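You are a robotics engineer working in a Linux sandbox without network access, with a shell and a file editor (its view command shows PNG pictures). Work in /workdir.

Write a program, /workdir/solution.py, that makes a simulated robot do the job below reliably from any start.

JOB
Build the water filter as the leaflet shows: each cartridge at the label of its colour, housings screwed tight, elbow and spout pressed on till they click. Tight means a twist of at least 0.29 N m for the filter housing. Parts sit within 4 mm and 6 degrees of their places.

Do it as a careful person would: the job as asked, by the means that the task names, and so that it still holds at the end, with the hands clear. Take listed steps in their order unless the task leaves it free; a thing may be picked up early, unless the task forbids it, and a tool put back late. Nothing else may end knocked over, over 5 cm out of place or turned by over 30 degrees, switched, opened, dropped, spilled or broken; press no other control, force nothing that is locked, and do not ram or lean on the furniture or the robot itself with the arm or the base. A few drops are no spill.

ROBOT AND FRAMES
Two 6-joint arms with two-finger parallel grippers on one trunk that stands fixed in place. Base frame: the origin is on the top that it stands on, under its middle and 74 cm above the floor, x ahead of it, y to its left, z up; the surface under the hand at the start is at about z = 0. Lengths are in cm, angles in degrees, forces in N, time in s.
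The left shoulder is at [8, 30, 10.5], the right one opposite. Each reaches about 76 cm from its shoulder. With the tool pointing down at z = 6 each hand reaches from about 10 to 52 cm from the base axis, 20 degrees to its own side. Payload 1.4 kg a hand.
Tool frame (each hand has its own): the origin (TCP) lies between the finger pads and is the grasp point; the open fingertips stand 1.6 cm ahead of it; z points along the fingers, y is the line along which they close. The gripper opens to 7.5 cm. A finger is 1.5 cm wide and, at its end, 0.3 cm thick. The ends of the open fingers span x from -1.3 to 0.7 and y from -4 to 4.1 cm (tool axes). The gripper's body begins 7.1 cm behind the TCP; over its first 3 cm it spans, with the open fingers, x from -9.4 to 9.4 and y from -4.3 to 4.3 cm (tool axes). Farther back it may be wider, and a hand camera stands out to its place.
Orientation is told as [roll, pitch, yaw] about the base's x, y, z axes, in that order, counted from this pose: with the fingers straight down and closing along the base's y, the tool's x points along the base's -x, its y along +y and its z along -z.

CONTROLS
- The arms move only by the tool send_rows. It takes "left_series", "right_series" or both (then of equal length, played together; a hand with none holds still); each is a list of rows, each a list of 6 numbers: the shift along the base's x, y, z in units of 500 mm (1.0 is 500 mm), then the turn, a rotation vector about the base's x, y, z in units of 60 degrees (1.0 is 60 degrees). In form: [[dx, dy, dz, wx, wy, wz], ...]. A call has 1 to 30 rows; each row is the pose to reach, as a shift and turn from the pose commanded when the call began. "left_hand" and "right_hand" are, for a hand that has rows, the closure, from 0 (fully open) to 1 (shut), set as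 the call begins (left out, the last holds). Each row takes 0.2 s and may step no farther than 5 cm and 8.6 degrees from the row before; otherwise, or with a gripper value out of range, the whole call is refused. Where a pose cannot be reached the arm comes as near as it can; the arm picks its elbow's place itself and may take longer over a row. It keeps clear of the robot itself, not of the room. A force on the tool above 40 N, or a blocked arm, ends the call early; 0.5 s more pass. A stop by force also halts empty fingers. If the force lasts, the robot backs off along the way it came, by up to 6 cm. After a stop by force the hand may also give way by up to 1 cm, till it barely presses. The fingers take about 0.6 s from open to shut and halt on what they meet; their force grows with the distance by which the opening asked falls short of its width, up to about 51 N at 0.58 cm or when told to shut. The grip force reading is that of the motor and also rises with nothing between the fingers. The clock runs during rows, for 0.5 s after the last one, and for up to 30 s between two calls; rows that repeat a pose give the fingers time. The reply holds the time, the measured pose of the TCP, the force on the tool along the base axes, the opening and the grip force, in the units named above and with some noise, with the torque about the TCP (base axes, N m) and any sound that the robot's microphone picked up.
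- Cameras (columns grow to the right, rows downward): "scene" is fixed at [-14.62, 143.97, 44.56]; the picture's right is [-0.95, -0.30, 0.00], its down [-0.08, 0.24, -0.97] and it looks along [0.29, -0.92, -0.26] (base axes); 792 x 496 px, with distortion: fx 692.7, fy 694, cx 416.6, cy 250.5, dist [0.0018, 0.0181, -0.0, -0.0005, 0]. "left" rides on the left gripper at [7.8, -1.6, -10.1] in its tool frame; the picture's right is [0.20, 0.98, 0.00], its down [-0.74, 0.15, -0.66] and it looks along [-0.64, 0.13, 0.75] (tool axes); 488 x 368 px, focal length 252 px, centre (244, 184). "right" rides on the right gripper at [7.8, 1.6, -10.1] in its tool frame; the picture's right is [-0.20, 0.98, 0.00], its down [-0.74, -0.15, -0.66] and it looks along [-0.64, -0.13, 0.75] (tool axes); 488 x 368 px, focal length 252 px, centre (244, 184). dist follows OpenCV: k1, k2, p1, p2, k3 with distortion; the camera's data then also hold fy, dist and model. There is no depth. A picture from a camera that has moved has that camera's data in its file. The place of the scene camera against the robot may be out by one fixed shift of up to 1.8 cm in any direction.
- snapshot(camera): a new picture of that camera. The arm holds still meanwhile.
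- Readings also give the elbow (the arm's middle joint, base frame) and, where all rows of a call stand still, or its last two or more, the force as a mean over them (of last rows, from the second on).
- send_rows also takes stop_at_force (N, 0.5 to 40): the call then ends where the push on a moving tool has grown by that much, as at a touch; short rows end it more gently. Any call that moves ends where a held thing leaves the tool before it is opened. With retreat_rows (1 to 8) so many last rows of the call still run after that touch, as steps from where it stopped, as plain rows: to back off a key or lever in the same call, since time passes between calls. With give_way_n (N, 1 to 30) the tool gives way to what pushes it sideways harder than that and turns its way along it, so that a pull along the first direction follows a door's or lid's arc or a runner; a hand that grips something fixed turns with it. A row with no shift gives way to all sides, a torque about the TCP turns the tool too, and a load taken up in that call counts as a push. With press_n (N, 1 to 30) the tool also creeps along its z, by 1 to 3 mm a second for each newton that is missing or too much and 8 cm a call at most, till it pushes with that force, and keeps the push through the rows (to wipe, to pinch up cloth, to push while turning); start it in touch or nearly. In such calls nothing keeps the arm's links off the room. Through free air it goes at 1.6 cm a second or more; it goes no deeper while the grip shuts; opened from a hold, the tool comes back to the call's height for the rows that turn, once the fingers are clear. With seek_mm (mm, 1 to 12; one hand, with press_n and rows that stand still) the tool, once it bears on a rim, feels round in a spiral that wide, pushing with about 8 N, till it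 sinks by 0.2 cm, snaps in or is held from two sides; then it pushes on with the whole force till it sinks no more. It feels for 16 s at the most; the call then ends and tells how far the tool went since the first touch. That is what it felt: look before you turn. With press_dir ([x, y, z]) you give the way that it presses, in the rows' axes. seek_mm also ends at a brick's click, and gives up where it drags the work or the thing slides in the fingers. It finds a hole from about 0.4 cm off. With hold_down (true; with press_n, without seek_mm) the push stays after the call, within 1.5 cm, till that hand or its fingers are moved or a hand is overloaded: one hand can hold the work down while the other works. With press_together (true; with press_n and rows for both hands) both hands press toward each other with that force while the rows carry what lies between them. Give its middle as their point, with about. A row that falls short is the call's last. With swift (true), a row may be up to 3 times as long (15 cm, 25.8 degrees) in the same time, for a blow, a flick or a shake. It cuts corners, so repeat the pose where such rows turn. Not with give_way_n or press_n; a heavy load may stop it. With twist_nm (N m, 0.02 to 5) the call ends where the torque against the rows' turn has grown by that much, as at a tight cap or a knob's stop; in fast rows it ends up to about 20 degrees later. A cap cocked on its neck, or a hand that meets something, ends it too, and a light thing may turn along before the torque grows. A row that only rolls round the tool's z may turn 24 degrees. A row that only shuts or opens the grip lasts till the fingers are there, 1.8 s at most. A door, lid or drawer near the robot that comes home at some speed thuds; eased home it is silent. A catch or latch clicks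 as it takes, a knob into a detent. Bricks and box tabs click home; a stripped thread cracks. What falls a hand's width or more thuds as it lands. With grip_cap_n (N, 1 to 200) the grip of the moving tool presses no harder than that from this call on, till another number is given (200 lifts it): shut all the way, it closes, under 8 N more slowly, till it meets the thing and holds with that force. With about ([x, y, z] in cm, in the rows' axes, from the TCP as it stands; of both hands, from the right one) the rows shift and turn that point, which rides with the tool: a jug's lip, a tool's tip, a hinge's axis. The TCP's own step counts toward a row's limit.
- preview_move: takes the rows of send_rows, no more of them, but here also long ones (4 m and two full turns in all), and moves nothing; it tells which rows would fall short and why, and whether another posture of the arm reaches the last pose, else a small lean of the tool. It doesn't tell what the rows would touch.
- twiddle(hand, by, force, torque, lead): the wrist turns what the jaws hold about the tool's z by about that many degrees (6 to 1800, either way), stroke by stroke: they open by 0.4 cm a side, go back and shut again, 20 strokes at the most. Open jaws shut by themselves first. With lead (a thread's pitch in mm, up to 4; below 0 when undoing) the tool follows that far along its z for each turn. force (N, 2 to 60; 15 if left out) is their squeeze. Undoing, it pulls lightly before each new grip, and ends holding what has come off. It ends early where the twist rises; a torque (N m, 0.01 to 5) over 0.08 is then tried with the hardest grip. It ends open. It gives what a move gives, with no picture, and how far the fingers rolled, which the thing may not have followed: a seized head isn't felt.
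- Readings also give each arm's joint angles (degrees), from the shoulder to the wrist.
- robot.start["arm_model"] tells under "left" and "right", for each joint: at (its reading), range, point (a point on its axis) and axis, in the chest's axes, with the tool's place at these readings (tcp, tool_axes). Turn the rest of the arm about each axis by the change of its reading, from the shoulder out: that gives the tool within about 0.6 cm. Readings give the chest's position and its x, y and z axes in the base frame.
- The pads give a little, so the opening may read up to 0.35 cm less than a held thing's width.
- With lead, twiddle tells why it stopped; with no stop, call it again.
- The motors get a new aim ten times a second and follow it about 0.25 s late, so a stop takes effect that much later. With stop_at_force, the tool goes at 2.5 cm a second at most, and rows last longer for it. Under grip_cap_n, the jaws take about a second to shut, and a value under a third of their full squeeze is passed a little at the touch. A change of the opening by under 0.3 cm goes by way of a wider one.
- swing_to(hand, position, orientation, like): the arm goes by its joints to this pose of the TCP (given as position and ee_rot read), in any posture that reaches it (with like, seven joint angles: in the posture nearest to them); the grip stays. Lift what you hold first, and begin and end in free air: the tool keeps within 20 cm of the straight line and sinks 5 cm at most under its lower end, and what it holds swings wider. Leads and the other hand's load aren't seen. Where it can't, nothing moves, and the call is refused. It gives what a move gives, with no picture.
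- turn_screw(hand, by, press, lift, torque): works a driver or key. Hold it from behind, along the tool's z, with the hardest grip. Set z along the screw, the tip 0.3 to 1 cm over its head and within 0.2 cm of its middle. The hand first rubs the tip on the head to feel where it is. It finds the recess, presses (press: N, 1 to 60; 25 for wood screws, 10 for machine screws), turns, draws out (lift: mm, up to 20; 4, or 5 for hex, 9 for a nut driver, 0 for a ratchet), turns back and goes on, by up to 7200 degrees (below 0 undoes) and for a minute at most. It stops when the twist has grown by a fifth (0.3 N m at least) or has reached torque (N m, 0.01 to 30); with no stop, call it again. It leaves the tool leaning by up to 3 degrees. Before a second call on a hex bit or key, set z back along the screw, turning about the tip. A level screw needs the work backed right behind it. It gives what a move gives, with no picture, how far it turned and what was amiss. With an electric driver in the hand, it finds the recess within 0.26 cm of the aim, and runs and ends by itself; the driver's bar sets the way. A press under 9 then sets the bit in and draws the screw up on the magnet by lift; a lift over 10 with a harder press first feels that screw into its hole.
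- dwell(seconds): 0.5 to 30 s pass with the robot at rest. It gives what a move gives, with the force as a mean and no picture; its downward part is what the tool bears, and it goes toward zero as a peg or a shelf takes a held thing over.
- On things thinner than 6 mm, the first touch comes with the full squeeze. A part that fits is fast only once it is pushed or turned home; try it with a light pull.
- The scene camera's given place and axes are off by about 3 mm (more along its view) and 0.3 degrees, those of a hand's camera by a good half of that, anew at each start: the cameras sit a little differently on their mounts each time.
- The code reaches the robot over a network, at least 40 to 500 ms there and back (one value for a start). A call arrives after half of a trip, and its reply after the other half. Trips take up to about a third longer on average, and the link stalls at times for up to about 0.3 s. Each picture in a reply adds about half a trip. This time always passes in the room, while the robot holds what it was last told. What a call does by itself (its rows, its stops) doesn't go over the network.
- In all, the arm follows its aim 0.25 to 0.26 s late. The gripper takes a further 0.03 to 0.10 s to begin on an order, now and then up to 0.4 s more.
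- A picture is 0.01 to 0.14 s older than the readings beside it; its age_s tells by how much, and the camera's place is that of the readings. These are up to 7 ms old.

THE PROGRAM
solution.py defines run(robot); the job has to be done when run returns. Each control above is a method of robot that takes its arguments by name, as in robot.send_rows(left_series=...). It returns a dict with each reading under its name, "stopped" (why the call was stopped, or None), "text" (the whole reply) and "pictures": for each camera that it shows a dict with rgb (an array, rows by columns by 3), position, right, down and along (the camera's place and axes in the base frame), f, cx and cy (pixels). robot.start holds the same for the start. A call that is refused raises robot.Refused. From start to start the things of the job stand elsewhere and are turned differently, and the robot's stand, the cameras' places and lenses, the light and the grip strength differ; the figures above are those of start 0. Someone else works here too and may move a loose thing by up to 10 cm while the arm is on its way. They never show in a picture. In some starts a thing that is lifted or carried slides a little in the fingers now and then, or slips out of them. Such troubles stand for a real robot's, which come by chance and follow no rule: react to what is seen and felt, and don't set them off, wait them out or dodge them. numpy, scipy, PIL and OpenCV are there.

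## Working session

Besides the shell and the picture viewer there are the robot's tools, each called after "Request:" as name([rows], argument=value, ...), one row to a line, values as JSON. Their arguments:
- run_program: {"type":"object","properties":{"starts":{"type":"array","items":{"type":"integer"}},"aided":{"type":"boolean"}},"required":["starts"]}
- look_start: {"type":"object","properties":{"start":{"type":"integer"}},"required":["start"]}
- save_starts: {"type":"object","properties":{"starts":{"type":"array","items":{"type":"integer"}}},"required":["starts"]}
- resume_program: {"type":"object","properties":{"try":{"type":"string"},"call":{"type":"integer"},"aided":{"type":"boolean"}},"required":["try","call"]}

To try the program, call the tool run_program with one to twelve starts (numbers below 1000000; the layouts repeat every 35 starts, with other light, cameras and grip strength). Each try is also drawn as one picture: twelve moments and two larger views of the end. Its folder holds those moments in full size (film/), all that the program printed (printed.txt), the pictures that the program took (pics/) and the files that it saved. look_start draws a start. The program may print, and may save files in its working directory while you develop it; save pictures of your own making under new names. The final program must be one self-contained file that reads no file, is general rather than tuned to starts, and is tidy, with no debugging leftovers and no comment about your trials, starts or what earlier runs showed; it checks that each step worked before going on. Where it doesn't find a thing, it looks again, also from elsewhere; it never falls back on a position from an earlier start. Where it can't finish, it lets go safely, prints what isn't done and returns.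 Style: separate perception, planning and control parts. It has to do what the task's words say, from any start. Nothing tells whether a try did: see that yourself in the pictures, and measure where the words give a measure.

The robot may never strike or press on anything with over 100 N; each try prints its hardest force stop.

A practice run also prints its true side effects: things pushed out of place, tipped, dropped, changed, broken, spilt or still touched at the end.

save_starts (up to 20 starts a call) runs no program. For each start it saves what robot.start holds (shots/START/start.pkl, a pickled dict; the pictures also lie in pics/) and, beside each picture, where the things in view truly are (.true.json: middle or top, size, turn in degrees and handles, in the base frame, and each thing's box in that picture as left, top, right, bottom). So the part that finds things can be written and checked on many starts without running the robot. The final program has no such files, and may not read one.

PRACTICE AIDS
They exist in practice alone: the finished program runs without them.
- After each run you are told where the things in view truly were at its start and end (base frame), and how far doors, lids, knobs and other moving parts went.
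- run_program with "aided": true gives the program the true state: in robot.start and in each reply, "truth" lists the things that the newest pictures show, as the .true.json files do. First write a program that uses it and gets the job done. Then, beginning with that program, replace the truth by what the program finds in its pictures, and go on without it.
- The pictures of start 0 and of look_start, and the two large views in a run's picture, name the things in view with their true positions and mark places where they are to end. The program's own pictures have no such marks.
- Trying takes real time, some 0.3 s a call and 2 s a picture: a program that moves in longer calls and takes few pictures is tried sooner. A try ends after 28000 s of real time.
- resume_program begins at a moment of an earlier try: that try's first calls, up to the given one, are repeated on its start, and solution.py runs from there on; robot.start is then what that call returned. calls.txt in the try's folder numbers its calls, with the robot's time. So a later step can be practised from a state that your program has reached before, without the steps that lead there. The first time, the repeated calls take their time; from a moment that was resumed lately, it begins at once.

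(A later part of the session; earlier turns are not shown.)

```bash
cd /workdir; cat src/d_parts.py; sed -n 1,130p src/h_plan.py
```

```text
from c2_atlas import *
# ======================================================================================
# The things of the job. A part's frame lies in the middle of its foot, with z up its axis.
# ======================================================================================


@dataclass(eq=False)
class Kind:
    name: str
    radius: float
    height: float
    contours: list
    solids: list
    round: bool = True
    may_lie: bool = False
    clarity: float = 1.0  # the share of its contours that shows at best
    squeezed: float = 1.0  # the least share of its width that it keeps between the fingers
    play: tuple = (0.3, 0.25, 0.08, 1.0, 2.0, 3.0)  # by how much it may shift and turn there from picture to picture

    @property
    def on_its_side(self):
        """The pose in which it lies on even ground, with its middle over the origin."""
        return shift(Z * self.radius) @ turn(Y, 90) @ shift(-Z * self.height / 2)

    def held_contours(self, opening):
        """Between the fingers a soft part is squeezed, and a white one lies in their shade."""
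        if not self.round:
            return [replace(contour, contrast=None) for contour in self.contours]
        share = np.clip((opening + 0.12) / (2 * self.radius), self.squeezed, 1)
        return self.contours if share == 1 else [Squeezed(c, share, c.contrast) for c in self.contours]


BOARD_TOP, REST_TOP = 0.7, 1.42
SEAL_RESTS, WASHER_RESTS = grid((-10.0, -0.5, 9.0), [23.5]), grid([9.5], (-7.5, 0.0, 7.5))
BOSSES, BOSS_TOP, SPIGOT_TOP = (-8.4, 0.0, 8.4), 1.72, 3.65
INLET, OUTLET, PORT_TOP, STEM_TOP = -14.3, 14.3, 0.22, 1.9
MANIFOLD_DEPTH = 3.2
LABELS = [grid((x - 3.37, x + 3.37), (-4.68, -3.32), [0.02]) for x in BOSSES]


def board_kind():
    """The drying board with its rests for seals and washers; its frame lies on the table under its middle."""
    corners = rounded_rectangle(15.5, 41.0, 2.0, BOARD_TOP)
    order = cv2.convexHull(corners[:, :2].astype(np.float32), returnPoints=False)[:, 0]
    solids = [block([-15.5, -41, -100], [15.5, 41, BOARD_TOP], 2.0)]
    for rests, half in ((SEAL_RESTS, 3.4), (WASHER_RESTS, 1.8)):
        solids += [block([x - half, y - 0.6, -2], [x + half, y + 0.6, REST_TOP]) for x, y in rests]
    border = Border(polyline(corners[np.append(order, order[0])], 0.7), BLUER, 0.3)
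    return Kind("board", 41.0, BOARD_TOP, [border], solids, round=False)


def easel_kind():
    """The leaflet on its stand; its frame lies in the middle of the card's lower edge."""
    lean = turn(Y, 29)
    card = Silhouette(carry(lean, grid([0], np.linspace(-21, 21, 15), np.linspace(0.2, 30, 11))), LIGHTER)
    solids = [block([-0.7, -21.5, 0], [2, 21.5, 31]).moved(lean), block([4, -21.5, 0], [20, 21.5, 6])]
    return Kind("easel", 21.0, 27.0, [card], solids, round=False)


def manifold_kind():
    """Its frame lies in the middle of its top face; x runs from IN to OUT, and the labels lie toward -y."""
    body = []
    for inset, z in ((0.27, 0), (0.08, -0.08), (0, -0.27), (0, -2.8)):
        body += [rounded_rectangle(16.5 - inset, 5.2 - inset, 1.8 - inset, z),
                 grid(np.linspace(-14, 14, 15), (inset - 5.2, 5.2 - inset), [z])]
    bosses = [lathe([(2.38, 0), (2.38, 1.57), (2.23, BOSS_TOP)], (x, 0)) for x in BOSSES]
    pegs = [lathe([(0.535, BOSS_TOP), (0.535, 3.41), (0.33, 3.62)], (x, 0)) for x in BOSSES]
    pegs += [lathe([(0.455, PORT_TOP), (0.455, 1.74), (0.335, 1.89)], (x, 0)) for x in (INLET, OUTLET)]
    ports = [lathe([(1.2, 0), (1.2, PORT_TOP)], (x, 0)) for x in (INLET, OUTLET)]
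    upright = tuple(bosses + pegs)
    contours = [Silhouette(np.vstack(body), LIGHTER, 0.5, upright)]
    contours += [Silhouette(c, DARKER, 1.0, tuple(u for u in upright if u is not c)) for c in bosses + ports]
    contours += [Silhouette(c, contrast, 1.0, upright) for c, contrast in zip(LABELS, (YELLOWER, DARKER, YELLOWER))]
    contours += [Silhouette(c, None, 0.4) for c in pegs]
    solids = [block([-16.5, -5.2, -MANIFOLD_DEPTH], [16.5, 5.2, 0], 1.8)]
    solids += [post(2.38, 0, BOSS_TOP, x) for x in BOSSES] + [post(0.54, 0, SPIGOT_TOP, x) for x in BOSSES]
    solids += [post(0.46, 0, STEM_TOP, x) for x in (INLET, OUTLET)]
    return Kind("manifold", 17.0, SPIGOT_TOP, contours, solids, round=False)


def seal_kind():
    ring = circle(2.7, 0.25, count=10)
    return Kind("seal", 2.9, 0.5, [Tube(circle(2.645, 0.25), 0.26, DARKER)],
                [rod(a, b, 0.3) for a, b in zip(ring, np.roll(ring, 1, 0))], squeezed=0.5)


def washer_kind():
    contours = [Silhouette(lathe([(1.26, 0), (1.39, 0.13), (1.39, 0.33), (1.26, 0.46)]), REDDER),
                Rim(0.62, 0.43, (-1, 0), (1, 0), REDDER, 0.3)]
    return Kind("washer", 1.4, 0.45, contours, [post(1.4, 0, 0.45)])


def cartridge_kind(colour, contrast):
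    contours = [Silhouette(lathe([(1.84, 0), (1.9, 0.06), (1.9, 7.94), (1.84, 8)]))]
    for end, out in ((0.0, -1), (8.0, 1)):
        contours += [Rim(1.9, end - 0.74 * out, (0, out), (1, 0), contrast),
                     Rim(1.84, end, (1, 0), (0, out), contrast, 0.5), Rim(0.64, end, (1, 0), (0, out), DARKER, 0.3)]
    return Kind(f"{colour} cartridge", 1.9, 8.0, contours, [post(1.9, 0, 8)], may_lie=True)


def cap_kind():
    """Its dark hollow shows only from below."""
    contours = [Silhouette(lathe([(2.275, 0.04), (2.275, 1.24), (1.85, 1.72)]), GREENER),
                Rim(1.93, 0.0, (1, 0), (0, -1), DARKER)]
    return Kind("cap", 2.3, 1.8, contours, [post(2.3, 0, 1.8)])


def housing_kind():
    """It is clear, so its blue foot and ribs show from inside as well."""
    ribs, outside, inside = (lathe([(2.85, 8.8), (2.85, 10.7)]),), 0.5 * BLUER + 0.15 * DARKER, 0.7 * (BLUER + DARKER)
    contours = [Tube(polyline([1.6 * Z, 8.6 * Z], 0.35), 2.85, None, 0.5),
                Rim(2.78, 0.08, (1, -1), (1, 0), outside), Rim(2.78, 1.32, (0, 1), (1, 0), outside),
                Rim(2.78, 8.74, (0, -1), (1, 0), outside), Rim(2.78, 10.62, (0, 1), (1, 0), outside),
                Rim(2.77, -0.1, (-1, -1), (-1, 0), inside, 0.4, ribs),
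                Rim(2.77, 1.38, (1, 1), (-1, 0), inside, 0.5, ribs), Rim(2.76, 10.61, (1, 1), (-1, 0.3), inside, 0.4)]
    return Kind("housing", 2.85, 11.4, contours, [post(2.85, 0, 11.4)], may_lie=True, clarity=0.75)


def elbow_kind():
    """Its side port points along -x."""
    sideways = shift([0, 0, 2.35]) @ turn(Y, -90)
    flange, body = lathe([(1.17, 0), (1.17, 0.5)]), lathe([(0.96, 0.5), (0.96, 3.0), (0.6, 3.38)])
    port = carry(sideways, lathe([(0.77, 0.5), (0.77, 2.05)]))
    collet = carry(sideways, lathe([(0.61, 2.05), (0.61, 2.31)]))
    contours = [Rim(1.17, 0.5, (1, -1), (0.2, 1), LIGHTER, 0.5, (body, port, collet)),
                Rim(1.14, 0.05, (1, -1), (1, 0), None, 0.4, (port, collet)),
                Silhouette(body, LIGHTER, 1.0, (flange, port, collet)),
                Silhouette(port, LIGHTER, 1.0, (flange, body, collet)),
                Placed(Rim(0.61, 2.31, (1, 0), (-1, 0.4)), sideways, BLUER, 0.4),
                Placed(Rim(0.63, 2.05, (1, -1), (1, 0.4)), sideways, BLUER, 0.25),
                Placed(Rim(0.61, 2.31, (0, 1), (0.5, -1)), sideways, BLUER, 0.2, (body, port))]
    solids = [post(1.15, 0, 3.4), rod([0, 0, 2.35], [-2.3, 0, 2.35], 0.8)]
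    return Kind("elbow", 1.2, 3.4, contours, solids, round=False, play=(0.3, 0.25, 0.08, 1.0, 2.0, 0.2))


def spout_kind():
    """Its neck bends toward -y."""
    neck = np.insert([(0, 4.2), (0, 9.45), (-0.43, 10.82), (-1.42, 11.84), (-2.8, 12.14), (-4.27, 12.0),
                      (-5.44, 10.97), (-5.62, 9.45), (-5.8, 8.3)], 0, 0, 1)
    flange, hub = lathe([(1.91, 0), (1.91, 0.08), (1.25, 0.9)]), lathe([(1.25, 0.9), (1.25, 2.75), (0.62, 3.62)])
    contours = [Tube(polyline(neck, 0.4), 0.36), Silhouette(flange, LIGHTER, 1.0, (hub,)),
                Silhouette(hub, None, 0.5, (flange, lathe([(0.4, 3), (0.4, 10)])))]
    bones = np.vstack([[0, 0, 3], neck[1::2], [0, -5.8, 7.7]])
    solids = [post(1.9, 0, 0.9), post(1.3, 0, 3.6)] + [rod(a, b, 0.7) for a, b in itertools.pairwise(bones)]
    return Kind("spout", 1.9, 12.7, contours, solids, round=False, clarity=0.9, play=(0.4, 0.25, 0.02, 1.0, 3.0, 0.2))


BOARD, EASEL, MANIFOLD, SEAL, WASHER = board_kind(), easel_kind(), manifold_kind(), seal_kind(), washer_kind()
CAP, HOUSING, ELBOW, SPOUT = cap_kind(), housing_kind(), elbow_kind(), spout_kind()
RINGS = (SEAL, WASHER)
CARTRIDGES = (cartridge_kind("cream", YELLOWER), cartridge_kind("black", DARKER), cartridge_kind("orange", YELLOWER))


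THREAD_PITCH, TIGHT_FOOT = 0.25, 0.5


@dataclass(eq=False)
class Step:
    """A part's seat on the manifold, how far above it the part begins to slide on, and how far the step has got."""
    kind: Kind
    place: str
    seat: np.ndarray
    entry: float
    part: object = None
    clicked: bool = False
    tight: bool = False

    @property
    def done(self):
        return self.part is not None and (self.tight or self.kind is not HOUSING)


def leaflet():
    """The stages of the leaflet in their order, each a list of steps that may be taken in any order."""
    def row(kinds, foot, top):
        return [Step(kind, f"station {i + 1}", shift([x, 0, foot]), top - foot)
                for i, (kind, x) in enumerate(zip(kinds, BOSSES))]

    return [row(3 * [SEAL], 0.0, BOSS_TOP), row(3 * [WASHER], 1.78, SPIGOT_TOP), row(CARTRIDGES, 2.26, SPIGOT_TOP),
            row(3 * [CAP], 9.5, 10.3), row(3 * [HOUSING], 1.15, 11.3),
            [Step(ELBOW, "IN", shift([INLET, 0, 0.3]), STEM_TOP - 0.3)],
            [Step(SPOUT, "OUT", shift([OUTLET, 0, 0.3]), STEM_TOP - 0.3)]]
from g2_find import *
# ======================================================================================
# Planning
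# ======================================================================================

PARKED = np.array([0.0, -45.0, 100.0, 5.0, 0.0, 0.0])
LIFT = 2.5  # a part is raised and lowered straight by so much
HOVERS = (2.0, 1.6, 1.2)  # and brought to so far above where it begins to slide on, as high as the arm can


@dataclass(eq=False)
class Grasp:
    pose: np.ndarray  # of the tool, in the part's frame
    width: float
    cost: float
    exact: bool = True  # fit to mount the part, not only to put it elsewhere
    drop: float = 0.0  # fingertips that reach below the part have to let it go so far above its seat
    standoff: float = 5.0  # the fingers come in along their own direction from so far away
    flat: bool = False  # the pads turn the part till its x lies along their closing line

    @property
    def opening(self):
        return min(self.width + 1.6, FULL_OPENING - 0.1)


def pinch(height, tilt, pad, azimuth=0.0, aside=(0.0, 0.0)):
    """The tool pose that puts a point between the pads (tool x, z) on the part's axis, the tool leaning by 'tilt'."""
    return shift([*aside, height]) @ turn(Z, azimuth) @ turn(Y, -tilt) @ DOWN @ shift([-pad[0], 0, -pad[1]])


def tip_grasps(width, middle, lowest, tilts, cost=0.0):
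    """Grasps of a flat part at height 'middle', in which the fingertips reach down to 'lowest'."""
    grasps = []
    for tilt in tilts:
        beyond = (middle - lowest - 0.3 * np.sin(np.radians(abs(tilt)))) / np.cos(np.radians(tilt))
        pad = (0.35 * np.sign(tilt), 1.6 - beyond)
        grasps.append(Grasp(pinch(middle, tilt, pad), width, cost + abs(tilt) / 15, drop=max(0.0, 0.1 - lowest)))
    return grasps


def barrel_grasps(kind, easy_tilt):
    """Grasps of a tall round part: near its top end and, to stand it up, from the side."""
    top, width = kind.height - 1.55, 2 * kind.radius
    grasps = [Grasp(pinch(top, tilt, (-0.3, 0.2)), width, tilt / easy_tilt + 3 * (tilt > 45))
              for tilt in (0, 12, 24, 35, 45, 57)]
    grasps += [Grasp(pinch(top + 0.6, tilt, (0.65, 0.7)), width, 6, exact=False, standoff=3.2)
               for tilt in (-10, -20, -30, -40)]
    return grasps + [Grasp(pinch(height, way * tilt, (0, 0.6)), width, 4, exact=False)
                     for height, way, tilt in grid((top, kind.height * 0.62), (-1, 1), range(45, 121, 15))]


def cap_grasps():
    """From above and, to turn it over by way of its side, from below."""
    laid = [Grasp(pinch(0.65, tilt, (0, 1.1)), 4.6, 4, exact=False) for tilt in (-140, -132, -42, 50, 132, 140)]
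    return tip_grasps(4.6, 0.9, 0.25, range(-18, 46, 9)) + laid


def elbow_grasps():
    """Across its side port and, to turn it or stand it up, along it."""
    across = [Grasp(pinch(2.35, tilt, (0, 0.6), azimuth), 1.9, abs(tilt) / 30 + 3 * (tilt > 20))
              for tilt, azimuth in grid((-30, -20, -10, 0, 15, 30, 40), (0, 180))]
    along = [Grasp(pinch(2.35, tilt, (0, 0.6), azimuth, (-0.68, 0)), 3.3, 3, exact=False)
             for tilt, azimuth in grid((0, 15, 30, 45, 60), (-90, 90))]
    laid = [Grasp(pinch(2.35, tilt, (-0.3 * np.sign(tilt), 1.15), azimuth, (-0.68, 0)), 3.3, 5, exact=False)
            for tilt, azimuth in grid((-46, 53, *LAID_TILTS), (-90, 90))]
    return across + along + laid


def spout_grasps():
    """By its neck or high on its riser and, to turn it or stand it up, lower down."""
    neck = [Grasp(pinch(10.2, tilt, (-0.2, 0.2), azimuth, (0, -0.2)), 0.8, abs(tilt) / 30, standoff=3.5, flat=True)
            for tilt, azimuth in grid(range(-40, 46, 10), (-90, 90))]
    riser = [Grasp(pinch(7.8, 58, (0, 0.7), azimuth), 0.8, 8, standoff=3.5) for azimuth in range(-150, -29, 20)]
    low = [Grasp(pinch(height, tilt, (0, 0.7), np.sign(tilt) * azimuth), 0.8, 4, exact=False)
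           for height, tilt, azimuth in grid((5.0, 7.5), (58, 72, -50), range(-180, 1, 30))]
    laid = [Grasp(pinch(5.0, tilt, (0, 1.1), azimuth), 0.8, 5, exact=False)
            for tilt, azimuth in grid((-56, 60, *LAID_TILTS), (0, 180))]
    return neck + riser + low + laid


LAID_TILTS = (-115, -95, -75, 75, 95, 115)
RING_TILTS = (0, 10, 20, 30, 40)
GRASPS = {SEAL: tip_grasps(5.8, 0.25, -0.4, RING_TILTS) + tip_grasps(5.8, 0.25, 0.02, RING_TILTS, 8),
          WASHER: tip_grasps(2.8, 0.22, -0.4, RING_TILTS) + tip_grasps(2.8, 0.22, 0.02, RING_TILTS, 8),
          CAP: cap_grasps(), HOUSING: barrel_grasps(HOUSING, 25), ELBOW: elbow_grasps(), SPOUT: spout_grasps(),
          **{kind: barrel_grasps(kind, 15) for kind in CARTRIDGES}}


@dataclass
class Holds:
    """For each arm and grasp: the cost of holding a thing at some place, and the best of its like poses there."""
    costs: np.ndarray
    poses: np.ndarray


@dataclass
class Move:
    """An arm, its grasp, and a thing's pose where it is taken and where it is left: in a step's seat, or loose."""
    thing: Thing
    arm: Arm
    grasp: Grasp
    source: np.ndarray
    target: np.ndarray
    cost: float
    step: Step = None
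    returns: int = 0  # how often the hand has set out to put the thing back


def joint_distance(a, b):
    return norm((a - b) * [1, 1, 0.8, 0.5, 0.5, 0.4])


def cheapest(moves):
    return min((move for move in moves if move and np.isfinite(move.cost)), key=lambda move: move.cost, default=None)


def alike(kind, pose):
    """The poses in which a part would look and serve the same. The fingers can also right a tall one that leans."""
    if not kind.round:
        return pose[None]
    poses = pose @ turn(Z, np.arange(0, 360, 15) + heading(pose[2]))
    if kind in CARTRIDGES and lying(pose):
        return np.vstack([poses, poses @ about(Z * kind.height / 2, turn(X, 180))])
    if kind.may_lie and 8 < angle_between(axis_of(pose), Z) < 30:
        righting = turn(X, -np.degrees(np.arctan2(poses[:, 2, 1], poses[:, 2, 2])))
        return np.vstack([poses, poses @ about(Z * (kind.height - 1.5), righting)])
    return poses


def ways(tools, standoff, rise):
```

```bash
cd /workdir; cat src/g_track.py; cat src/i_control.py; cat exp5.py; cat ds.py yw.py
```

```text
from f_detect import *
# ======================================================================================
# Perception 5: following known things from picture to picture
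# ======================================================================================


def convincing(fit, kind):
    enough = 10 if kind is not MANIFOLD else 25 if fit.support > 0.8 else 60
    return fit.support > 0.5 * kind.clarity and fit.count > enough


def refit(world, views, thing, pose, stiffness, candidates=()):
    """Fit a thing near a pose; if that fits badly, also from the best-looking of some other poses."""
    def better(new, old):
        return new if new.count > 1.1 * old.count and new.support > old.support + 0.06 else old

    kind, held = thing.kind, isinstance(thing.host, Arm)
    contours = kind.held_contours(thing.host.opening) if held else kind.contours
    masks = [world.hidden(view, thing) for view in views]
    fit = fit_body(views, contours, pose, stiffness, masks)
    fit = better(fit_body(views, contours, pose, stiffness, masks, reaches=(14, 10, 7, 4, 3, 2)), fit)
    if fit.traces and fit.support < 0.7 * kind.clarity and len(candidates):
        merit = sum(rank_poses(view, contours, pose, candidates, mask) for view, mask in zip(views, masks))
        for candidate in candidates[np.argsort(-merit)[:3]]:
            other = fit_body(views, contours, candidate, stiffness, masks)
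            if other.support > max(fit.support + 0.12, 0.65 * kind.clarity * (held and not kind.round)):
                fit = better(other, fit)
    return fit


def around(pose, distance, count=15):
    steps = np.linspace(-distance, distance, count)
    return shift(grid(steps, steps, [0])) @ pose


def sight(world, view, thing):
    """Look for a resting thing near its known place. If it is seen, its pose becomes the one that this view tells."""
    mark = thing.host
    view.refresh()
    doubt = mark.covariance + inverse(leash(thing.kind, mark.pose, [0.25, 0.25, 0.12, 0.3, 0.3, 0.5]))
    fit = refit(world, [view], thing, mark.pose, inverse(doubt), around(mark.pose, 1.5))
    if not convincing(fit, thing.kind):
        return None
    step = step_of(inverse(mark.pose) @ fit.pose)
    if step @ inverse(doubt) @ step > 5:
        mark = world.landmark(thing.kind, fit.pose)
    in_camera = inverse(view.pose) @ fit.pose
    world.atlas.note(mark, view, fit)
    world.atlas.adjust()
    view.refresh()
    thing.rest_on(mark, view.pose @ in_camera)
    return fit


def sight_assembly(world, view):
    """Look for the manifold or, where it doesn't show, for the parts that stand on it. Tells whether it was seen."""
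    manifold = world.manifold
    if sight(world, view, manifold):
        return True
    fit = fit_body([view], MANIFOLD.contours, manifold.pose, 10 * np.eye(6), [world.hidden(view, manifold)])
    if fit.extent > 30 and fit.support < 0.4:
        return False
    weight, pull = np.eye(3) / 0.2 ** 2, np.zeros(3)
    for thing in world.things:
        if thing.host is manifold and thing.middle[2] > manifold.middle[2] + 2:
            fit = refit(world, [view], thing, thing.pose, leash(thing.kind, thing.pose, [0.3, 0.3, 0.2, 1, 1, 1]))
            if convincing(fit, thing.kind):
                axes = fit.pose[:3, :3]
                own = inverse(axes @ inverse(fit.information[:3, :3] + np.eye(3)) @ axes.T + np.eye(3) * 0.06 ** 2)
                weight, pull = weight + own, pull + own @ place_of(fit.pose - thing.pose)
    manifold.rest_on(manifold.host, shift(np.linalg.solve(weight, pull)) @ manifold.pose)
    return pull.any()


def sight_held(world, view, thing):
    """Find how a thing sits in the fingers. Tells whether it sits as is now known, as far as the view can tell."""
    ring, across = thing.kind in RINGS, unit(np.cross(Y, axis_of(thing.seat)))
    grip = frame(across, np.cross(axis_of(thing.seat), across), axis_of(thing.seat), [0, 0, 0])
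    stiffness = leash(thing.kind, inverse(grip) @ thing.seat, thing.kind.play)
    view.refresh()
    view = copy.copy(view)
    view.blocked = view.cover(view.arm.gripper(before_load=True), 2)
    whole, shown = (trace(view, thing.kind.contours, thing.pose, mask) for mask in (None, world.hidden(view, thing)))
    if shown.weights.sum() < min(0.92 * whole.weights.sum(), 20 if ring else 60):
        return True
    leans = [(-15, 0, 15), range(-40, 41, 5)] if ring else [[0], range(-24, 25, 4)]
    slides = nudge(grid(np.linspace(-1, 1, 9), [0], np.linspace(-0.5, 1.5, 9), *leans, [0]))
    fit = refit(world, [view], thing, thing.pose, stiffness, view.arm.pose @ slides @ thing.seat)
    if convincing(fit, thing.kind):
        thing.rest_on(view.arm, fit.pose)
    return convincing(fit, thing.kind)


def sits_in(world, pose, step):
    """Whether a part at this pose is in the step's seat."""
    off = inverse(world.manifold.pose @ step.seat) @ pose
    straight = angle_between(axis_of(off), Z) < 6 if step.kind.round else norm(turn_of(off)) < 7.5
    low = -1.2 < off[2, 3] < (0.27 if step.kind is SEAL else 0.4)
    return norm(off[:2, 3]) < 0.5 and low and straight and (step.clicked or step.kind.round)


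def ways_to_catch(step):
    """The poses, counted from its seat, in which a part may hang on what it should slide over: level, or cocked."""
    round_about, poses = turn(Z, np.arange(0, 360, 45)), [[shift(Z * step.entry)]]
    for aside, below, tilt in [(0, 0.27, 18)] + [(0.25, 0.19, 26), (0.55, 0.04, 38)] * (step.kind is SEAL):
        cocked = shift(Z * step.entry + (X * aside - Z * below) * step.kind.radius) @ turn(Y, tilt)
        poses.append(round_about @ cocked @ inverse(round_about))
    return np.vstack(poses)


def blackness(world, views, seal):
    """The share of a seal on the manifold that shows black against the white face."""
    marks = []
    for view in views:
        hidden = world.hidden(view, seal)
        ring = view.project(carry(seal.pose, circle(2.65, 0.25)))
        face = view.project(carry(world.manifold.pose, circle(3.3, 0, place_of(seal.seat))))
        ring, face = (pick(view.rgb, pixels[view.shows(pixels, hidden)]).mean(1) for pixels in (ring, face))
        marks += list(ring < 0.4 * np.percentile(face, 70)) if len(face) else []
    return sum(marks) / max(len(marks), 1)


def fit_at_seat(world, views, thing, step):
    """Fit a part to its place on the manifold and, if that fits badly, to the ways in which it may hang there."""
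    def vetted(fit):
        """A bare boss has an outline like a seal's, but isn't black."""
        thing.rest_on(world.manifold, fit.pose)
        share = ramp(blackness(world, views, thing), 0.3, 0.65) if thing.kind is SEAL else 1
        return replace(fit, support=share * fit.support, count=share * fit.count)

    expected, stiffness = thing.seat, leash(thing.kind, thing.pose, [0.15, 0.15, 0.2, 2, 2, 2.5])
    fits = [vetted(refit(world, views, thing, thing.pose, stiffness))]
    for thing.seat in expected @ ways_to_catch(step) if fits[0].support < 0.75 * thing.kind.clarity else []:
        masks = [world.hidden(view, thing) for view in views]
        fit = vetted(fit_body(views, thing.kind.contours, thing.pose, stiffness / 4, masks))
        if fit.support > max(fits[0].support + 0.1, 0.7 * thing.kind.clarity) and fit.count > fits[0].count:
            fits.append(fit)
    thing.seat = expected
    return max(fits, key=lambda fit: fit.support)


def enter(world, thing, step, pose):
    """Keep a part that is seen at its seat as the step's part or, if it hangs, as a loose one."""
    if sits_in(world, pose, step):
        step.part = thing
    else:
        thing.rest_on(adrift(thing.kind, pose), pose)


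def inspect(world, view, thing, step):
    """See whether a part sits in its seat. It then rests on the manifold; if not, it is loose, or lost."""
    step.part = None
    if thing.host is not world.manifold:
        thing.host, thing.seat = world.manifold, step.seat.copy()
    sight_assembly(world, view)
    fit = fit_at_seat(world, [view], thing, step)
    if convincing(fit, thing.kind):
        enter(world, thing, step, fit.pose)
    else:
        world.lose(thing)


def chart(world, views, things):
    """Add what the views show of these resting things to the atlas."""
    marks = [thing.host for thing in things]
    earlier = [sighting for sighting in world.atlas.sightings
               if sighting.landmark not in marks or all(sighting.joints is not view.joints for view in views)]
    for reaches in ((6, 4, 3), (3, 2)):
        world.atlas.sightings = list(earlier)
        for view, thing in itertools.product(views, things):
            mark = thing.host
            if norm(thing.middle - view.eye) > 55 or view.depth(thing.middle) < 5:
                continue
            if thing.kind is not MANIFOLD and not view.shows(view.project(thing.middle)):
                continue
            doubt = mark.covariance + inverse(leash(thing.kind, mark.pose, [0.3, 0.3, 0.2, 0.5, 0.5, 0.5]))
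            fit = fit_body([view], thing.kind.contours, mark.pose, inverse(doubt), [world.hidden(view, thing)],
                           reaches=reaches)
            if convincing(fit, thing.kind):
                world.atlas.note(mark, view, fit)
        world.atlas.adjust((8, 4, 2, 2))
        for view in views:
            view.refresh()
    for thing in things:
        thing.seat = np.eye(4)
from h_plan import *
# ======================================================================================
# Control
# ======================================================================================


class Driver:
    """Sends the arms along postures and keeps their readings."""

    SCATTER = np.array([0.05, 0.05, 0.05, 0.2, 0.2, 0.2])  # how far from its aim the tool comes to rest by chance

    def __init__(self, robot, arms):
        self.robot = robot
        self.arms = arms
        self.reply = None
        self.sounds = []
        self.read(robot.start)
        for arm in arms:
            arm.home = arm.joints
        self.command = {arm: arm.read_pose(arm.joints) for arm in arms}
        self.lag = {arm: np.zeros(6) for arm in arms}
        self.droop = {arm: np.zeros(6) for arm in arms}

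    def listen(self, reply):
        self.sounds += [line for line in reply["text"].splitlines() if line.startswith("heard")]

    def heard(self, *words):
        return any(word in sound for word in words for sound in self.sounds)

    def read(self, reply):
        self.reply = reply
        self.listen(reply)
        for arm in self.arms:
            pose = shift(reply[f"{arm.side}_position"])
            pose[:3, :3] = Rotation.from_euler("xyz", reply[f"{arm.side}_ee_rot"], degrees=True).as_matrix()
            arm.joints = arm.read_joints(pose @ DOWN)
            arm.opening = reply[f"{arm.side}_width"]

    def picture(self, camera):
        reply = self.robot.snapshot(camera=camera)
        self.listen(reply)
        return reply["pictures"][camera]

    def torque(self, arm):
        return np.array(self.reply[f"{arm.side}_ft_torque"])

    def bears(self, arm):
        """Whether the tool rests on something."""
        return self.reply[f"{arm.side}_ft_force"][2] > 5.5

    def load_slipped(self):
        return "left the tool" in self.reply["text"]

    def fell_short(self):
        return "out of reach" in self.reply["text"]

    def send(self, arm, poses, opening=None, **options):
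        """One call that commands these poses. Tells why it stopped, or None."""
        start = self.command[arm]
        if np.any(norm(step_of(inverse(start) @ poses[0]).reshape(2, 3)) > [4.8, 8.3]):
            poses = np.vstack([blend(start, poses[0], np.array([1, 2]) / 3), poses])
        rows = np.hstack([place_of(poses - start) / 50, turn_of(poses @ inverse(start)) / 60])
        options[f"{arm.side}_series"] = rows.round(6).tolist()
        if opening is not None:
            options[f"{arm.side}_hand"] = float(np.clip(1 - opening / FULL_OPENING, 0, 1))
        try:
            self.read(self.robot.send_rows(**options))
        except self.robot.Refused as refusal:
            raise Setback(f"a move was refused: {refusal}") from refusal
        self.command[arm] = poses[-1]
        if self.reply["stopped"] or self.fell_short():
            self.command[arm] = arm.read_pose(arm.joints)
        return self.reply["stopped"]

    def send_joints(self, arm, joints, opening=None, **options):
        return self.send(arm, arm.read_pose(np.clip(joints, Arm.LOW - 1.7, Arm.HIGH + 1.7)), opening, **options)

    def stay(self, arm, opening=None, rows=3, **options):
        """Keep the arm where it is. Most of the lead that overcame its friction is taken back, or it would creep."""
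        joints = arm.read_joints(self.command[arm]) - 0.6 * self.lag[arm]
        self.lag[arm] *= 0.4
        return self.send_joints(arm, [joints] * rows, opening, **options)

    def grip(self, arm, force):
        """Shut the fingers with a force, and wait till they have come to rest."""
        self.stay(arm, 0.0, grip_cap_n=force)
        for _ in range(8):
            before = arm.opening
            self.send(arm, np.array([self.command[arm]] * 2), 0.0)
            if before - arm.opening < 0.15:
                break

    @staticmethod
    def lag_after(lag, joints, change):
        """By how much friction makes each joint trail its command: the more, the more weight the joint bears."""
        shoulder, _, wrist = np.abs(Arm.moments(joints))
        full = np.sign(change) * [0.18, min(0.12 + 0.068 * shoulder, 0.68), 0.42, 0.25 + 0.12 * wrist, 0.28, 0.25]
        return full + (lag - full) * np.exp(-np.abs(change) / 0.15)

    def follow(self, arm, way, opening=None, pace=1.0, **options):
        """Go through postures, easing in and out, each joint commanded ahead by its lag and droop."""
        way = polyline(np.vstack([arm.joints, way]), 1.0)
        tools = arm.read_pose(way)
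        effort = [norm(place_of(tools[1:] - tools[:-1])) / 4.0, np.abs(np.diff(way, axis=0)).max(1) / 8.0,
                  norm(turn_of(tools[1:] @ inverse(tools[:-1]))) / 7.0]
        effort = np.append(0, np.cumsum(np.max(effort, 0))) / pace
        count = int(effort[-1] + min(3.0, 2 + effort[-1]))
        speeds = np.minimum(3, np.minimum(np.arange(count) + 1, count - np.arange(count)))
        rows = np.column_stack([np.interp(np.cumsum(speeds) / speeds.sum() * effort[-1], effort, j) for j in way.T])
        for chunk in np.array_split(rows, (count + 27) // 28):
            commands = []
            for row, change in zip(chunk, np.diff(chunk, axis=0, prepend=[arm.joints])):
                self.lag[arm] = self.lag_after(self.lag[arm], row, change)
                commands.append(row + self.lag[arm] + self.droop[arm])
            if self.send_joints(arm, commands, opening, **options):
                break
        return self.reply["stopped"]

    def travel(self, arm, way, opening=None, pace=1.0):
        """Follow postures through free air, and learn the arm's droop from where it comes to rest."""
        if self.follow(arm, way, opening, pace):
            raise Setback(f"the {arm.side} arm was {self.reply['stopped']}")
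        if norm(place_of(arm.tool(way[-1]) - arm.pose)) > 2.5:
            raise Setback(f"the {arm.side} arm has met something")
        if self.bears(arm) or self.fell_short():
            return
        moved = arm.read_pose(arm.joints + np.eye(6))
        slopes = step_of(inverse(arm.read_pose(arm.joints)) @ moved) / self.SCATTER
        miss = np.linalg.solve(slopes @ slopes.T + 4 * np.eye(6), slopes @ slopes.T @ (way[-1] - arm.joints))
        self.droop[arm] = np.clip(self.droop[arm] + miss * np.clip(np.abs(miss).max() / 2, 0.25, 0.8), -2.5, 2.5)

    @staticmethod
    def line(arm, goal):
        """The postures on the straight way to a tool pose."""
        way = arm.reach(blend(arm.pose, goal, np.linspace(0.1, 1, 10)))
        if arm.slack(way).min() < -6:
            raise Setback("a pose is out of reach")
        return arm.within(way, 1.2)

    def glide(self, arm, goal, opening=None, pace=0.5):
        self.travel(arm, self.line(arm, goal), opening, pace)

    def press(self, arm, goal, limit=15):
        """Go slowly toward a tool pose that may lie beyond a touch: the soft arm then presses."""
        return self.follow(arm, self.line(arm, goal), pace=0.3, stop_at_force=limit)

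    def relax(self, arm, opening=None):
        """Take the strain out of an arm that presses or twists."""
        self.follow(arm, self.line(arm, shift(Z * 0.03) @ arm.pose), opening)

    def settle(self, arm, goal, tolerance, point=(0, 0, 0), tries=4):
        """Go to a tool pose till a point of the tool is within a tolerance (height counts half). Gives the miss."""
        def miss():
            return norm((carry(arm.pose, [point]) - carry(goal, [point]))[0] * [1, 1, 0.5])

        for _ in range(tries):
            if miss() > tolerance:
                self.glide(arm, goal, pace=0.35)
        return miss()

    def wind(self, arm, way, **options):
        """Go on from the present command by the changes of posture along a way, a row for each."""
        commands = arm.read_joints(self.command[arm]) + way - arm.joints
        return any(self.send_joints(arm, chunk, **options) for chunk in np.array_split(commands, len(way) // 29 + 1))
WALL = 25
RNG = np.random.default_rng(os.getpid())
_Dev = Dev
class Dev(_Dev):
    def build(self):
        self.begin(); W, P, D = self.world, self.planner, self.driver
        sp = W.loose(SPOUT)[0]
        def note(arm):
            D.picture(arm.side); t = true_of(TAP.truth, SPOUT, sp.middle)
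            return f"{(t['yaw'] - heading(arm.pose[:, 1]) + 90) % 180 - 90:.0f}/{t['tilt']}" if t else '?'
        grip = D.grip; look = self.look_at_load
        for trial in range(13):
            src = P.at_source(sp); src.costs[:, 18:] = np.inf
            src.costs += RNG.uniform(0, 5, src.costs.shape)
            m = self.move = cheapest(P.link(sp, src, P.holds(sp, shift([16, -6, 0]) @ turn(Z, a))) for a in range(0, 360, 30))
            if not m: break
            off = 7 * (-1) ** trial; m.source = m.source @ turn(Z, off); out = []; mode = trial % 3
            def grip_(arm, force):
                out.append(note(arm))
                if mode == 2:
                    here = arm.pose; D.glide(arm, m.source @ shift([0, -1.2, 0.8]) @ inverse(m.source) @ here)
                for k in range(2 - (mode == 2)):
                    grip(arm, 3 if mode else 200); out.append('G' + note(arm))
                    D.stay(arm, 1.6); out.append(note(arm))
                if mode == 2: D.settle(arm, here, .12)
                grip(arm, force); out.append('G' + note(arm))
            D.grip = grip_
            try:
                self.pick(m); out.append('L' + note(m.arm)); self.put_down(m, m.target)
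            except Setback as e:
                print(e); self.free_hands()
            if sp not in W.things: self.search(); sp = W.loose(SPOUT)[0]
            print('TRIAL', mode, 'cam', place_of(m.grasp.pose @ m.arm.mount).round(), 'lean', axis_of(m.grasp.pose)[1].round(2), *out)
exec(open('st.py').read().split("\nif __name__")[0])
def dataset(kind,by=None):
    D=[]
    for f in sorted(glob.glob('/tmp/ds/*.pkl')):
        for d in pickle.load(open(f,'rb')):
            if d['kind']!=kind or by and d['by'] not in by: continue
            v=View({**d['pic'],'rgb':cv2.imdecode(d['pic']['rgb'],1)}); v.pose=d['cam']; sh=v.blocked.shape
            v.blocked=np.unpackbits(d['blocked']).reshape(sh); d['mask']=np.unpackbits(d['mask']).reshape(sh); d['v']=v; del d['pic']; D.append(d)
    return D
def neck_of(R=2.8,zc=9.45,end=8.6,out=0):
    a=np.radians(np.linspace(0,180,19))
    return np.insert(np.vstack([[0,4.2],np.column_stack([R*(np.cos(a)-1),zc+R*np.sin(a)]),[-2*R-out,end]]),0,0,1)
import glob,re,sys
for d in sorted(sum((glob.glob(f'runs/{a}_start*') for a in sys.argv[1:]),[])):
    o=[]; my=None; ty={}
    for l in open(d+'/log.txt'):
        m=re.search(r'fit (\w+) .*tyaw ([-\d.]+)',l)
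        if m: ty[m[1]]=float(m[2])
        m=re.search(r'MOVE (\w+) \w+ tilt ([-\d]+)',l)
        if m: tilt=m[2]
        m=re.search(r'SITS (elbow|spout) (\w+) \[(.*)\]',l)
        if m: o.append(f"{m[1][0]}{tilt}: est {float(m[3].split()[-1]):.1f} true {(ty.get(m[1],float('nan'))-ty['manifold']+180)%360-180:.0f}"+' FALSE'*(m[2]!='True'))
    print(d[5:].replace('start',''),' | '.join(o))
```

```bash
cd /workdir; python build.py truthlib.py hook.py; ls /tmp/ds | wc -l; du -sh /tmp/ds; cat replay.py; cat st.py; sed -n 95,310p src/c_vision.py
```

```text
44
250M	/tmp/ds
"""replay.py run kinds out : replays the recorded replies through the run's own program; keeps the fits of some kinds"""
import sys,os,pickle,re,glob
run,kinds=sys.argv[1],sys.argv[2].split(',')
sys.path.insert(0,'/workdir'); from rep import load
R=load('/workdir/runs/'+run); L=open(f'/workdir/runs/{run}/log.txt').read(); RUN=run
os.chdir('/tmp'); exec(open(f'/workdir/runs/{RUN}/solution.py').read()); print=_print
class Fake:
    class Refused(Exception): pass
    def __getattr__(self,name):
        def call(**k):
            self.n+=1; nm,kk,r=R[self.n]
            if nm!=name: raise KeyboardInterrupt
            if isinstance(r,str): raise Fake.Refused(r)
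            if r.get('pictures'): r={**r,'pictures':{c:{**p,'rgb':cv2.imdecode(p['rgb'],1)} for c,p in r['pictures'].items()}}
            return r
        return call
TAP=Fake(); OUT=[]
def refit(world,views,thing,pose,stiffness,candidates=()):
    fit=_refit(world,views,thing,pose,stiffness,candidates)
    views=views if isinstance(views,list) else [views]
    if thing.kind.name in kinds and len(views)==1:
        v=views[0]; T=[t for t in R[TAP.n][2].get('truth',[]) if thing.kind.name in t['name']]
        OUT.append(dict(run=RUN,n=TAP.n,kind=thing.kind.name,by=sys._getframe(1).f_code.co_name,pic=list(R[TAP.n][2]['pictures'].values())[0],cam=v.pose,blocked=np.packbits(v.blocked),mask=np.packbits(world.hidden(v,thing)),
             pose=pose,stiff=stiffness,fit=fit.pose,sup=fit.support,tool=v.arm.tool(v.joints),man=world.manifold.pose,truth=T,side=v.arm.side))
    return fit
for k,c in re.findall(r'ADVANCE (\w+)[a-z ]* \d call (\d+)',L):
    if k not in kinds: continue
    B=Un(open(f'/workdir/runs/{RUN}/state_{c}.pkl','rb')).load(); TAP.n=int(c); B.__class__=Builder; B.driver.robot=TAP
    try: B.advance(B.world.open_steps())
    except (Setback,KeyboardInterrupt,IndexError) as e: pass
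os.makedirs('/tmp/ds',exist_ok=True); pickle.dump(OUT,open(f'/tmp/ds/{RUN}.pkl','wb')); print(RUN,len(OUT),end='; ')
import sys,os,pickle
os.chdir('/tmp'); sys.path.insert(0,'/workdir')
src=open('/workdir/solution.py').read()
exec(src); os.chdir('/workdir'); TAP=None
from rep import load
import glob
def state(d,n=None):
    fs=sorted(glob.glob(f'runs/{d}/state_*.pkl'),key=lambda f:int(f.split('_')[-1][:-4]))
    f=fs[0] if n is None else [f for f in fs if int(f.split('_')[-1][:-4])<=n][-1]
    return Un(open(f,'rb')).load()
print=_print
if __name__=='__main__':
    B=state(sys.argv[1],int(sys.argv[2]) if len(sys.argv)>2 else None); W=B.world
    print('board',place_of(W.board.pose),'easel',step_of(W.easel.seat))
    for t in W.things: print(t.kind.name,t.middle,f'yaw {heading(t.pose[:,0]):.0f} tilt {angle_between(axis_of(t.pose),Z):.0f}',end='; ')
    print()
            return np.zeros((0, 3)), np.zeros((0, 2))
        pixels = view.project(carry(pose, cloud))
        order = cv2.convexHull(pixels.astype(np.float32), returnPoints=False)[:, 0]
        order = np.append(order, order[0])
        sides = np.diff(pixels[order], axis=0)
        length = np.append(0, np.cumsum(np.minimum(norm(sides), 200.0)))
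        count = int(np.clip(length[-1] / 4, 32, 400))
        along = np.interp((np.arange(count) + 0.5) / count * length[-1], length, np.arange(len(order)))
        index = np.minimum(along.astype(int), len(sides) - 1)
        points = cloud[order[index]] + (along - index)[:, None] * (cloud[order[index + 1]] - cloud[order[index]])
        return points, unit(sides[index, ::-1] * [1, -1])


@dataclass
class Border:
    """The border of a flat face, running anticlockwise as seen from above."""
    line: np.ndarray
    contrast: np.ndarray = None
    weight: float = 1.0
    behind: tuple = ()

    def sample(self, view, pose):
        pixels = view.project(carry(pose, self.line))
        ahead = view.depth(carry(pose, self.line)) > 3.0
        return self.line[ahead], unit(np.gradient(pixels, axis=0)[ahead, ::-1] * [-1, 1])


@dataclass
class Tube:
    """Both outlines of a round tube along a curve."""
    curve: np.ndarray
    radius: float
    contrast: np.ndarray = None
    weight: float = 1.0
    behind: tuple = ()

    def sample(self, view, pose):
        sight = self.curve - carry(inverse(pose), [view.eye])
        out = self.radius * unit(np.cross(np.gradient(self.curve, axis=0), sight))
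        middles, points = np.vstack([self.curve, self.curve]), np.vstack([self.curve + out, self.curve - out])
        return points, unit(view.project(carry(pose, points)) - view.project(carry(pose, middles)))


@dataclass
class Squeezed:
    """The contour of a soft body that is pressed to a share of its width along y."""
    contour: Tube
    share: float
    contrast: np.ndarray = None
    weight: float = 1.0
    behind: tuple = ()

    def sample(self, view, pose):
        points, out = self.contour.sample(view, pose * [1, self.share, 1, 1])
        points = points * [1, self.share, 1]
        normals = unit(np.gradient(view.project(carry(pose, points)), axis=0)[:, ::-1] * [1, -1])
        return points, normals * np.sign(np.sum(normals * out, 1))[:, None]


@dataclass
class Placed:
    """A contour that is given in a frame of its own."""
    contour: object
    place: np.ndarray
    contrast: np.ndarray = None
    weight: float = 1.0
    behind: tuple = ()

    def sample(self, view, pose):
        points, normals = self.contour.sample(view, pose @ self.place)
        return carry(self.place, points), normals


@dataclass
class Rim:
    """A circle on a round body where the colour changes, as far as its surface faces the camera."""
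    radius: float
    height: float
    out: tuple
    facing: tuple
    contrast: np.ndarray = None
    weight: float = 1.0
    behind: tuple = ()

    def sample(self, view, pose):
        """'out' (away from the coloured side) and 'facing' are given as (radial, axial) directions."""
        points, radial = circle(self.radius, self.height), circle(1.0, 0.0)
        sight = unit(carry(inverse(pose), [view.eye]) - points)
        seen = np.sum(sight * unit(self.facing[0] * radial + self.facing[1] * Z), 1) > 0.15
        pixels = view.project(carry(pose, points))
        normals = unit((np.roll(pixels, -1, 0) - np.roll(pixels, 1, 0))[:, ::-1] * [1, -1])
        out = view.project(carry(pose, points + 0.1 * (self.out[0] * radial + self.out[1] * Z))) - pixels
        return points[seen], (normals * np.sign(np.sum(normals * out, 1))[:, None])[seen]


@dataclass
class Trace:
    """The visible contour points of a body in one view, and the edges found for them."""
    points: np.ndarray
    normals: np.ndarray
    contrasts: np.ndarray
    weights: np.ndarray
    edges: np.ndarray = None
    strengths: np.ndarray = None
    glare: np.ndarray = None  # where the picture is too bright to show an edge

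    def gaps(self, view, pose):
        """How far, in pixels, each contour point lies outside its edge."""
        return np.sum((view.project(carry(pose, self.points)) - self.edges) * self.normals, -1)


def trace(view, contours, pose, hidden=None, whole=False):
    """The contours as far as they show; 'whole' keeps what is masked or outside the picture, too."""
    columns = []
    for contour in contours:
        points, normals = contour.sample(view, pose)
        pixels = view.project(carry(pose, points))
        seen = view.shows(pixels, hidden) | whole
        if contour.behind and seen.any():
            seen &= pick(view.cover([carry(pose, cloud) for cloud in contour.behind], 1), pixels) == 0
        contrast = np.zeros(3) if contour.contrast is None else contour.contrast
        columns.append((points[seen], normals[seen], np.tile(contrast, (seen.sum(), 1)),
                        np.full(seen.sum(), contour.weight)))
    return Trace(*map(np.concatenate, zip(*columns)))


def edge_response(change, contrasts):
    """How much a change of colour from outside to inside looks like the expected edge."""
    signed = np.sum(change * contrasts, -1)
    return np.where(contrasts.any(-1), np.maximum(signed, 0), 0.6 * norm(change))


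def find_edges(view, outline, pose, reach):
    """Look along each normal, up to 'reach' pixels, for the best edge."""
    offsets = np.arange(-reach - 2, reach + 2.1, 0.5)
    pixels = view.project(carry(pose, outline.points))
    probes = (pixels[:, None] + offsets[:, None] * outline.normals[:, None]).astype(np.float32)
    colours = cv2.remap(view.rgb, probes, None, cv2.INTER_CUBIC, borderMode=cv2.BORDER_REPLICATE)
    response = edge_response(colours[:, :-4] - colours[:, 4:], outline.contrasts[:, None])
    before, middle, after, offsets = response[:, :-2], response[:, 1:-1], response[:, 2:], offsets[3:-3]
    merit = middle / (middle + 25) * np.exp(-0.5 * (offsets / reach) ** 2) * ((middle >= before) & (middle > after))
    best = np.arange(len(pixels)), merit.argmax(1)
    bend = np.maximum(2 * middle[best] - before[best] - after[best], 1e-6)
    found = offsets[best[1]] + np.clip(0.25 * (after[best] - before[best]) / bend, -0.25, 0.25)
    outline.edges = pixels + found[:, None] * outline.normals
    outline.strengths = np.clip((middle[best] - 3) / 9, 0, 1) * (merit[best] > 0)
    outline.glare = pick(view.rgb, pixels).min(1) > 238


def rank_poses(view, contours, pose, candidates, hidden=None, blur=2.0, whole=False):
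    """How well the contours, as seen at 'pose', match the picture's edges at each candidate pose."""
    outline = trace(view, contours, pose, hidden, whole)
    keep = slice(None, None, len(outline.points) // 160 + 1)
    normals, weights = outline.normals[keep], outline.weights[keep]
    smooth = view.smooth if blur == 2 else cv2.GaussianBlur(view.rgb, (0, 0), blur)
    pixels = view.project(carry(candidates, outline.points[keep]))
    change = pick(smooth, pixels - blur * normals) - pick(smooth, pixels + blur * normals)
    response = edge_response(change, outline.contrasts[keep]) * view.shows(pixels, hidden)
    return response / (response + 25) @ weights / max(weights.sum(), 1.0)


@dataclass
class Fit:
    pose: np.ndarray
    support: float  # the share of the visible contour that lies on an edge
    count: float  # the number of such contour points
    information: np.ndarray  # what the pictures tell of a step of the body, in its own frame
    traces: list

    @property
    def extent(self):
        """The number of contour points in view."""
        return sum(outline.weights.sum() for _, outline in self.traces)

    @property
    def witnesses(self):
        """The number of views that bear the fit out, each by itself."""
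        hits = [outline.strengths * (np.abs(outline.gaps(view, self.pose)) < 1.5) for view, outline in self.traces]
        return sum(hit.sum() > 10 and hit.mean() > 0.35 for hit in hits)


EDGE_NOISE = 0.8  # pixels
EDGE_SWELL = 0.4  # blur and shade move all of a body's edges out or in by about so many pixels


def tether(pose, spread):
    """The stiffness that keeps a body within 'spread' of a pose: three shifts and three turns of its parent frame."""
    axes = np.kron(np.eye(2), pose[:3, :3])
    return axes.T @ np.diag(np.asarray(spread, float) ** -2) @ axes


def fit_body(views, contours, pose, stiffness, hidden=None, start=None, reaches=(6, 4, 3, 2, 2)):
    """Move a body, which is tethered to 'pose', till its contours lie on the edges of the views."""
    hidden = hidden or [None] * len(views)
    probes = nudge(np.vstack([np.zeros(6), 0.01 * np.eye(6)]))
    current = pose if start is None else start
    for reach in reaches:
        traces = [(view, trace(view, contours, current, mask)) for view, mask in zip(views, hidden)]
        traces = [(view, outline) for view, outline in traces if len(outline.points)]
        if not traces:
            return Fit(pose, 0.0, 0.0, np.zeros((6, 6)), [])
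        for view, outline in traces:
            find_edges(view, outline, current, reach)
        weights = np.concatenate([outline.weights for _, outline in traces])
        strengths = np.concatenate([outline.strengths for _, outline in traces])
        for scale in (0.6 * reach, 0.35 * reach, 0.25 * reach):
            gaps = np.hstack([outline.gaps(view, current @ probes) for view, outline in traces])
            slopes = (gaps[1:] - gaps[0]) / 0.01
            trust = weights * strengths / (1 + (gaps[0] / max(scale, 0.7)) ** 2) / EDGE_NOISE ** 2
            weighted = (slopes - (slopes @ trust / (trust.sum() + EDGE_SWELL ** -2))[:, None]) * trust
            information = weighted @ slopes.T
            pull = weighted @ gaps[0] + stiffness @ step_of(inverse(pose) @ current)
            current = current @ nudge(-np.linalg.solve(information + stiffness, pull))
    count = np.sum(weights * strengths * np.exp(-0.5 * gaps[0] ** 2))
    excused = 0.8 * np.concatenate([outline.glare for _, outline in traces]) * (1 - strengths)
    return Fit(current, count / (weights @ (1 - excused)), count, information, traces)
```

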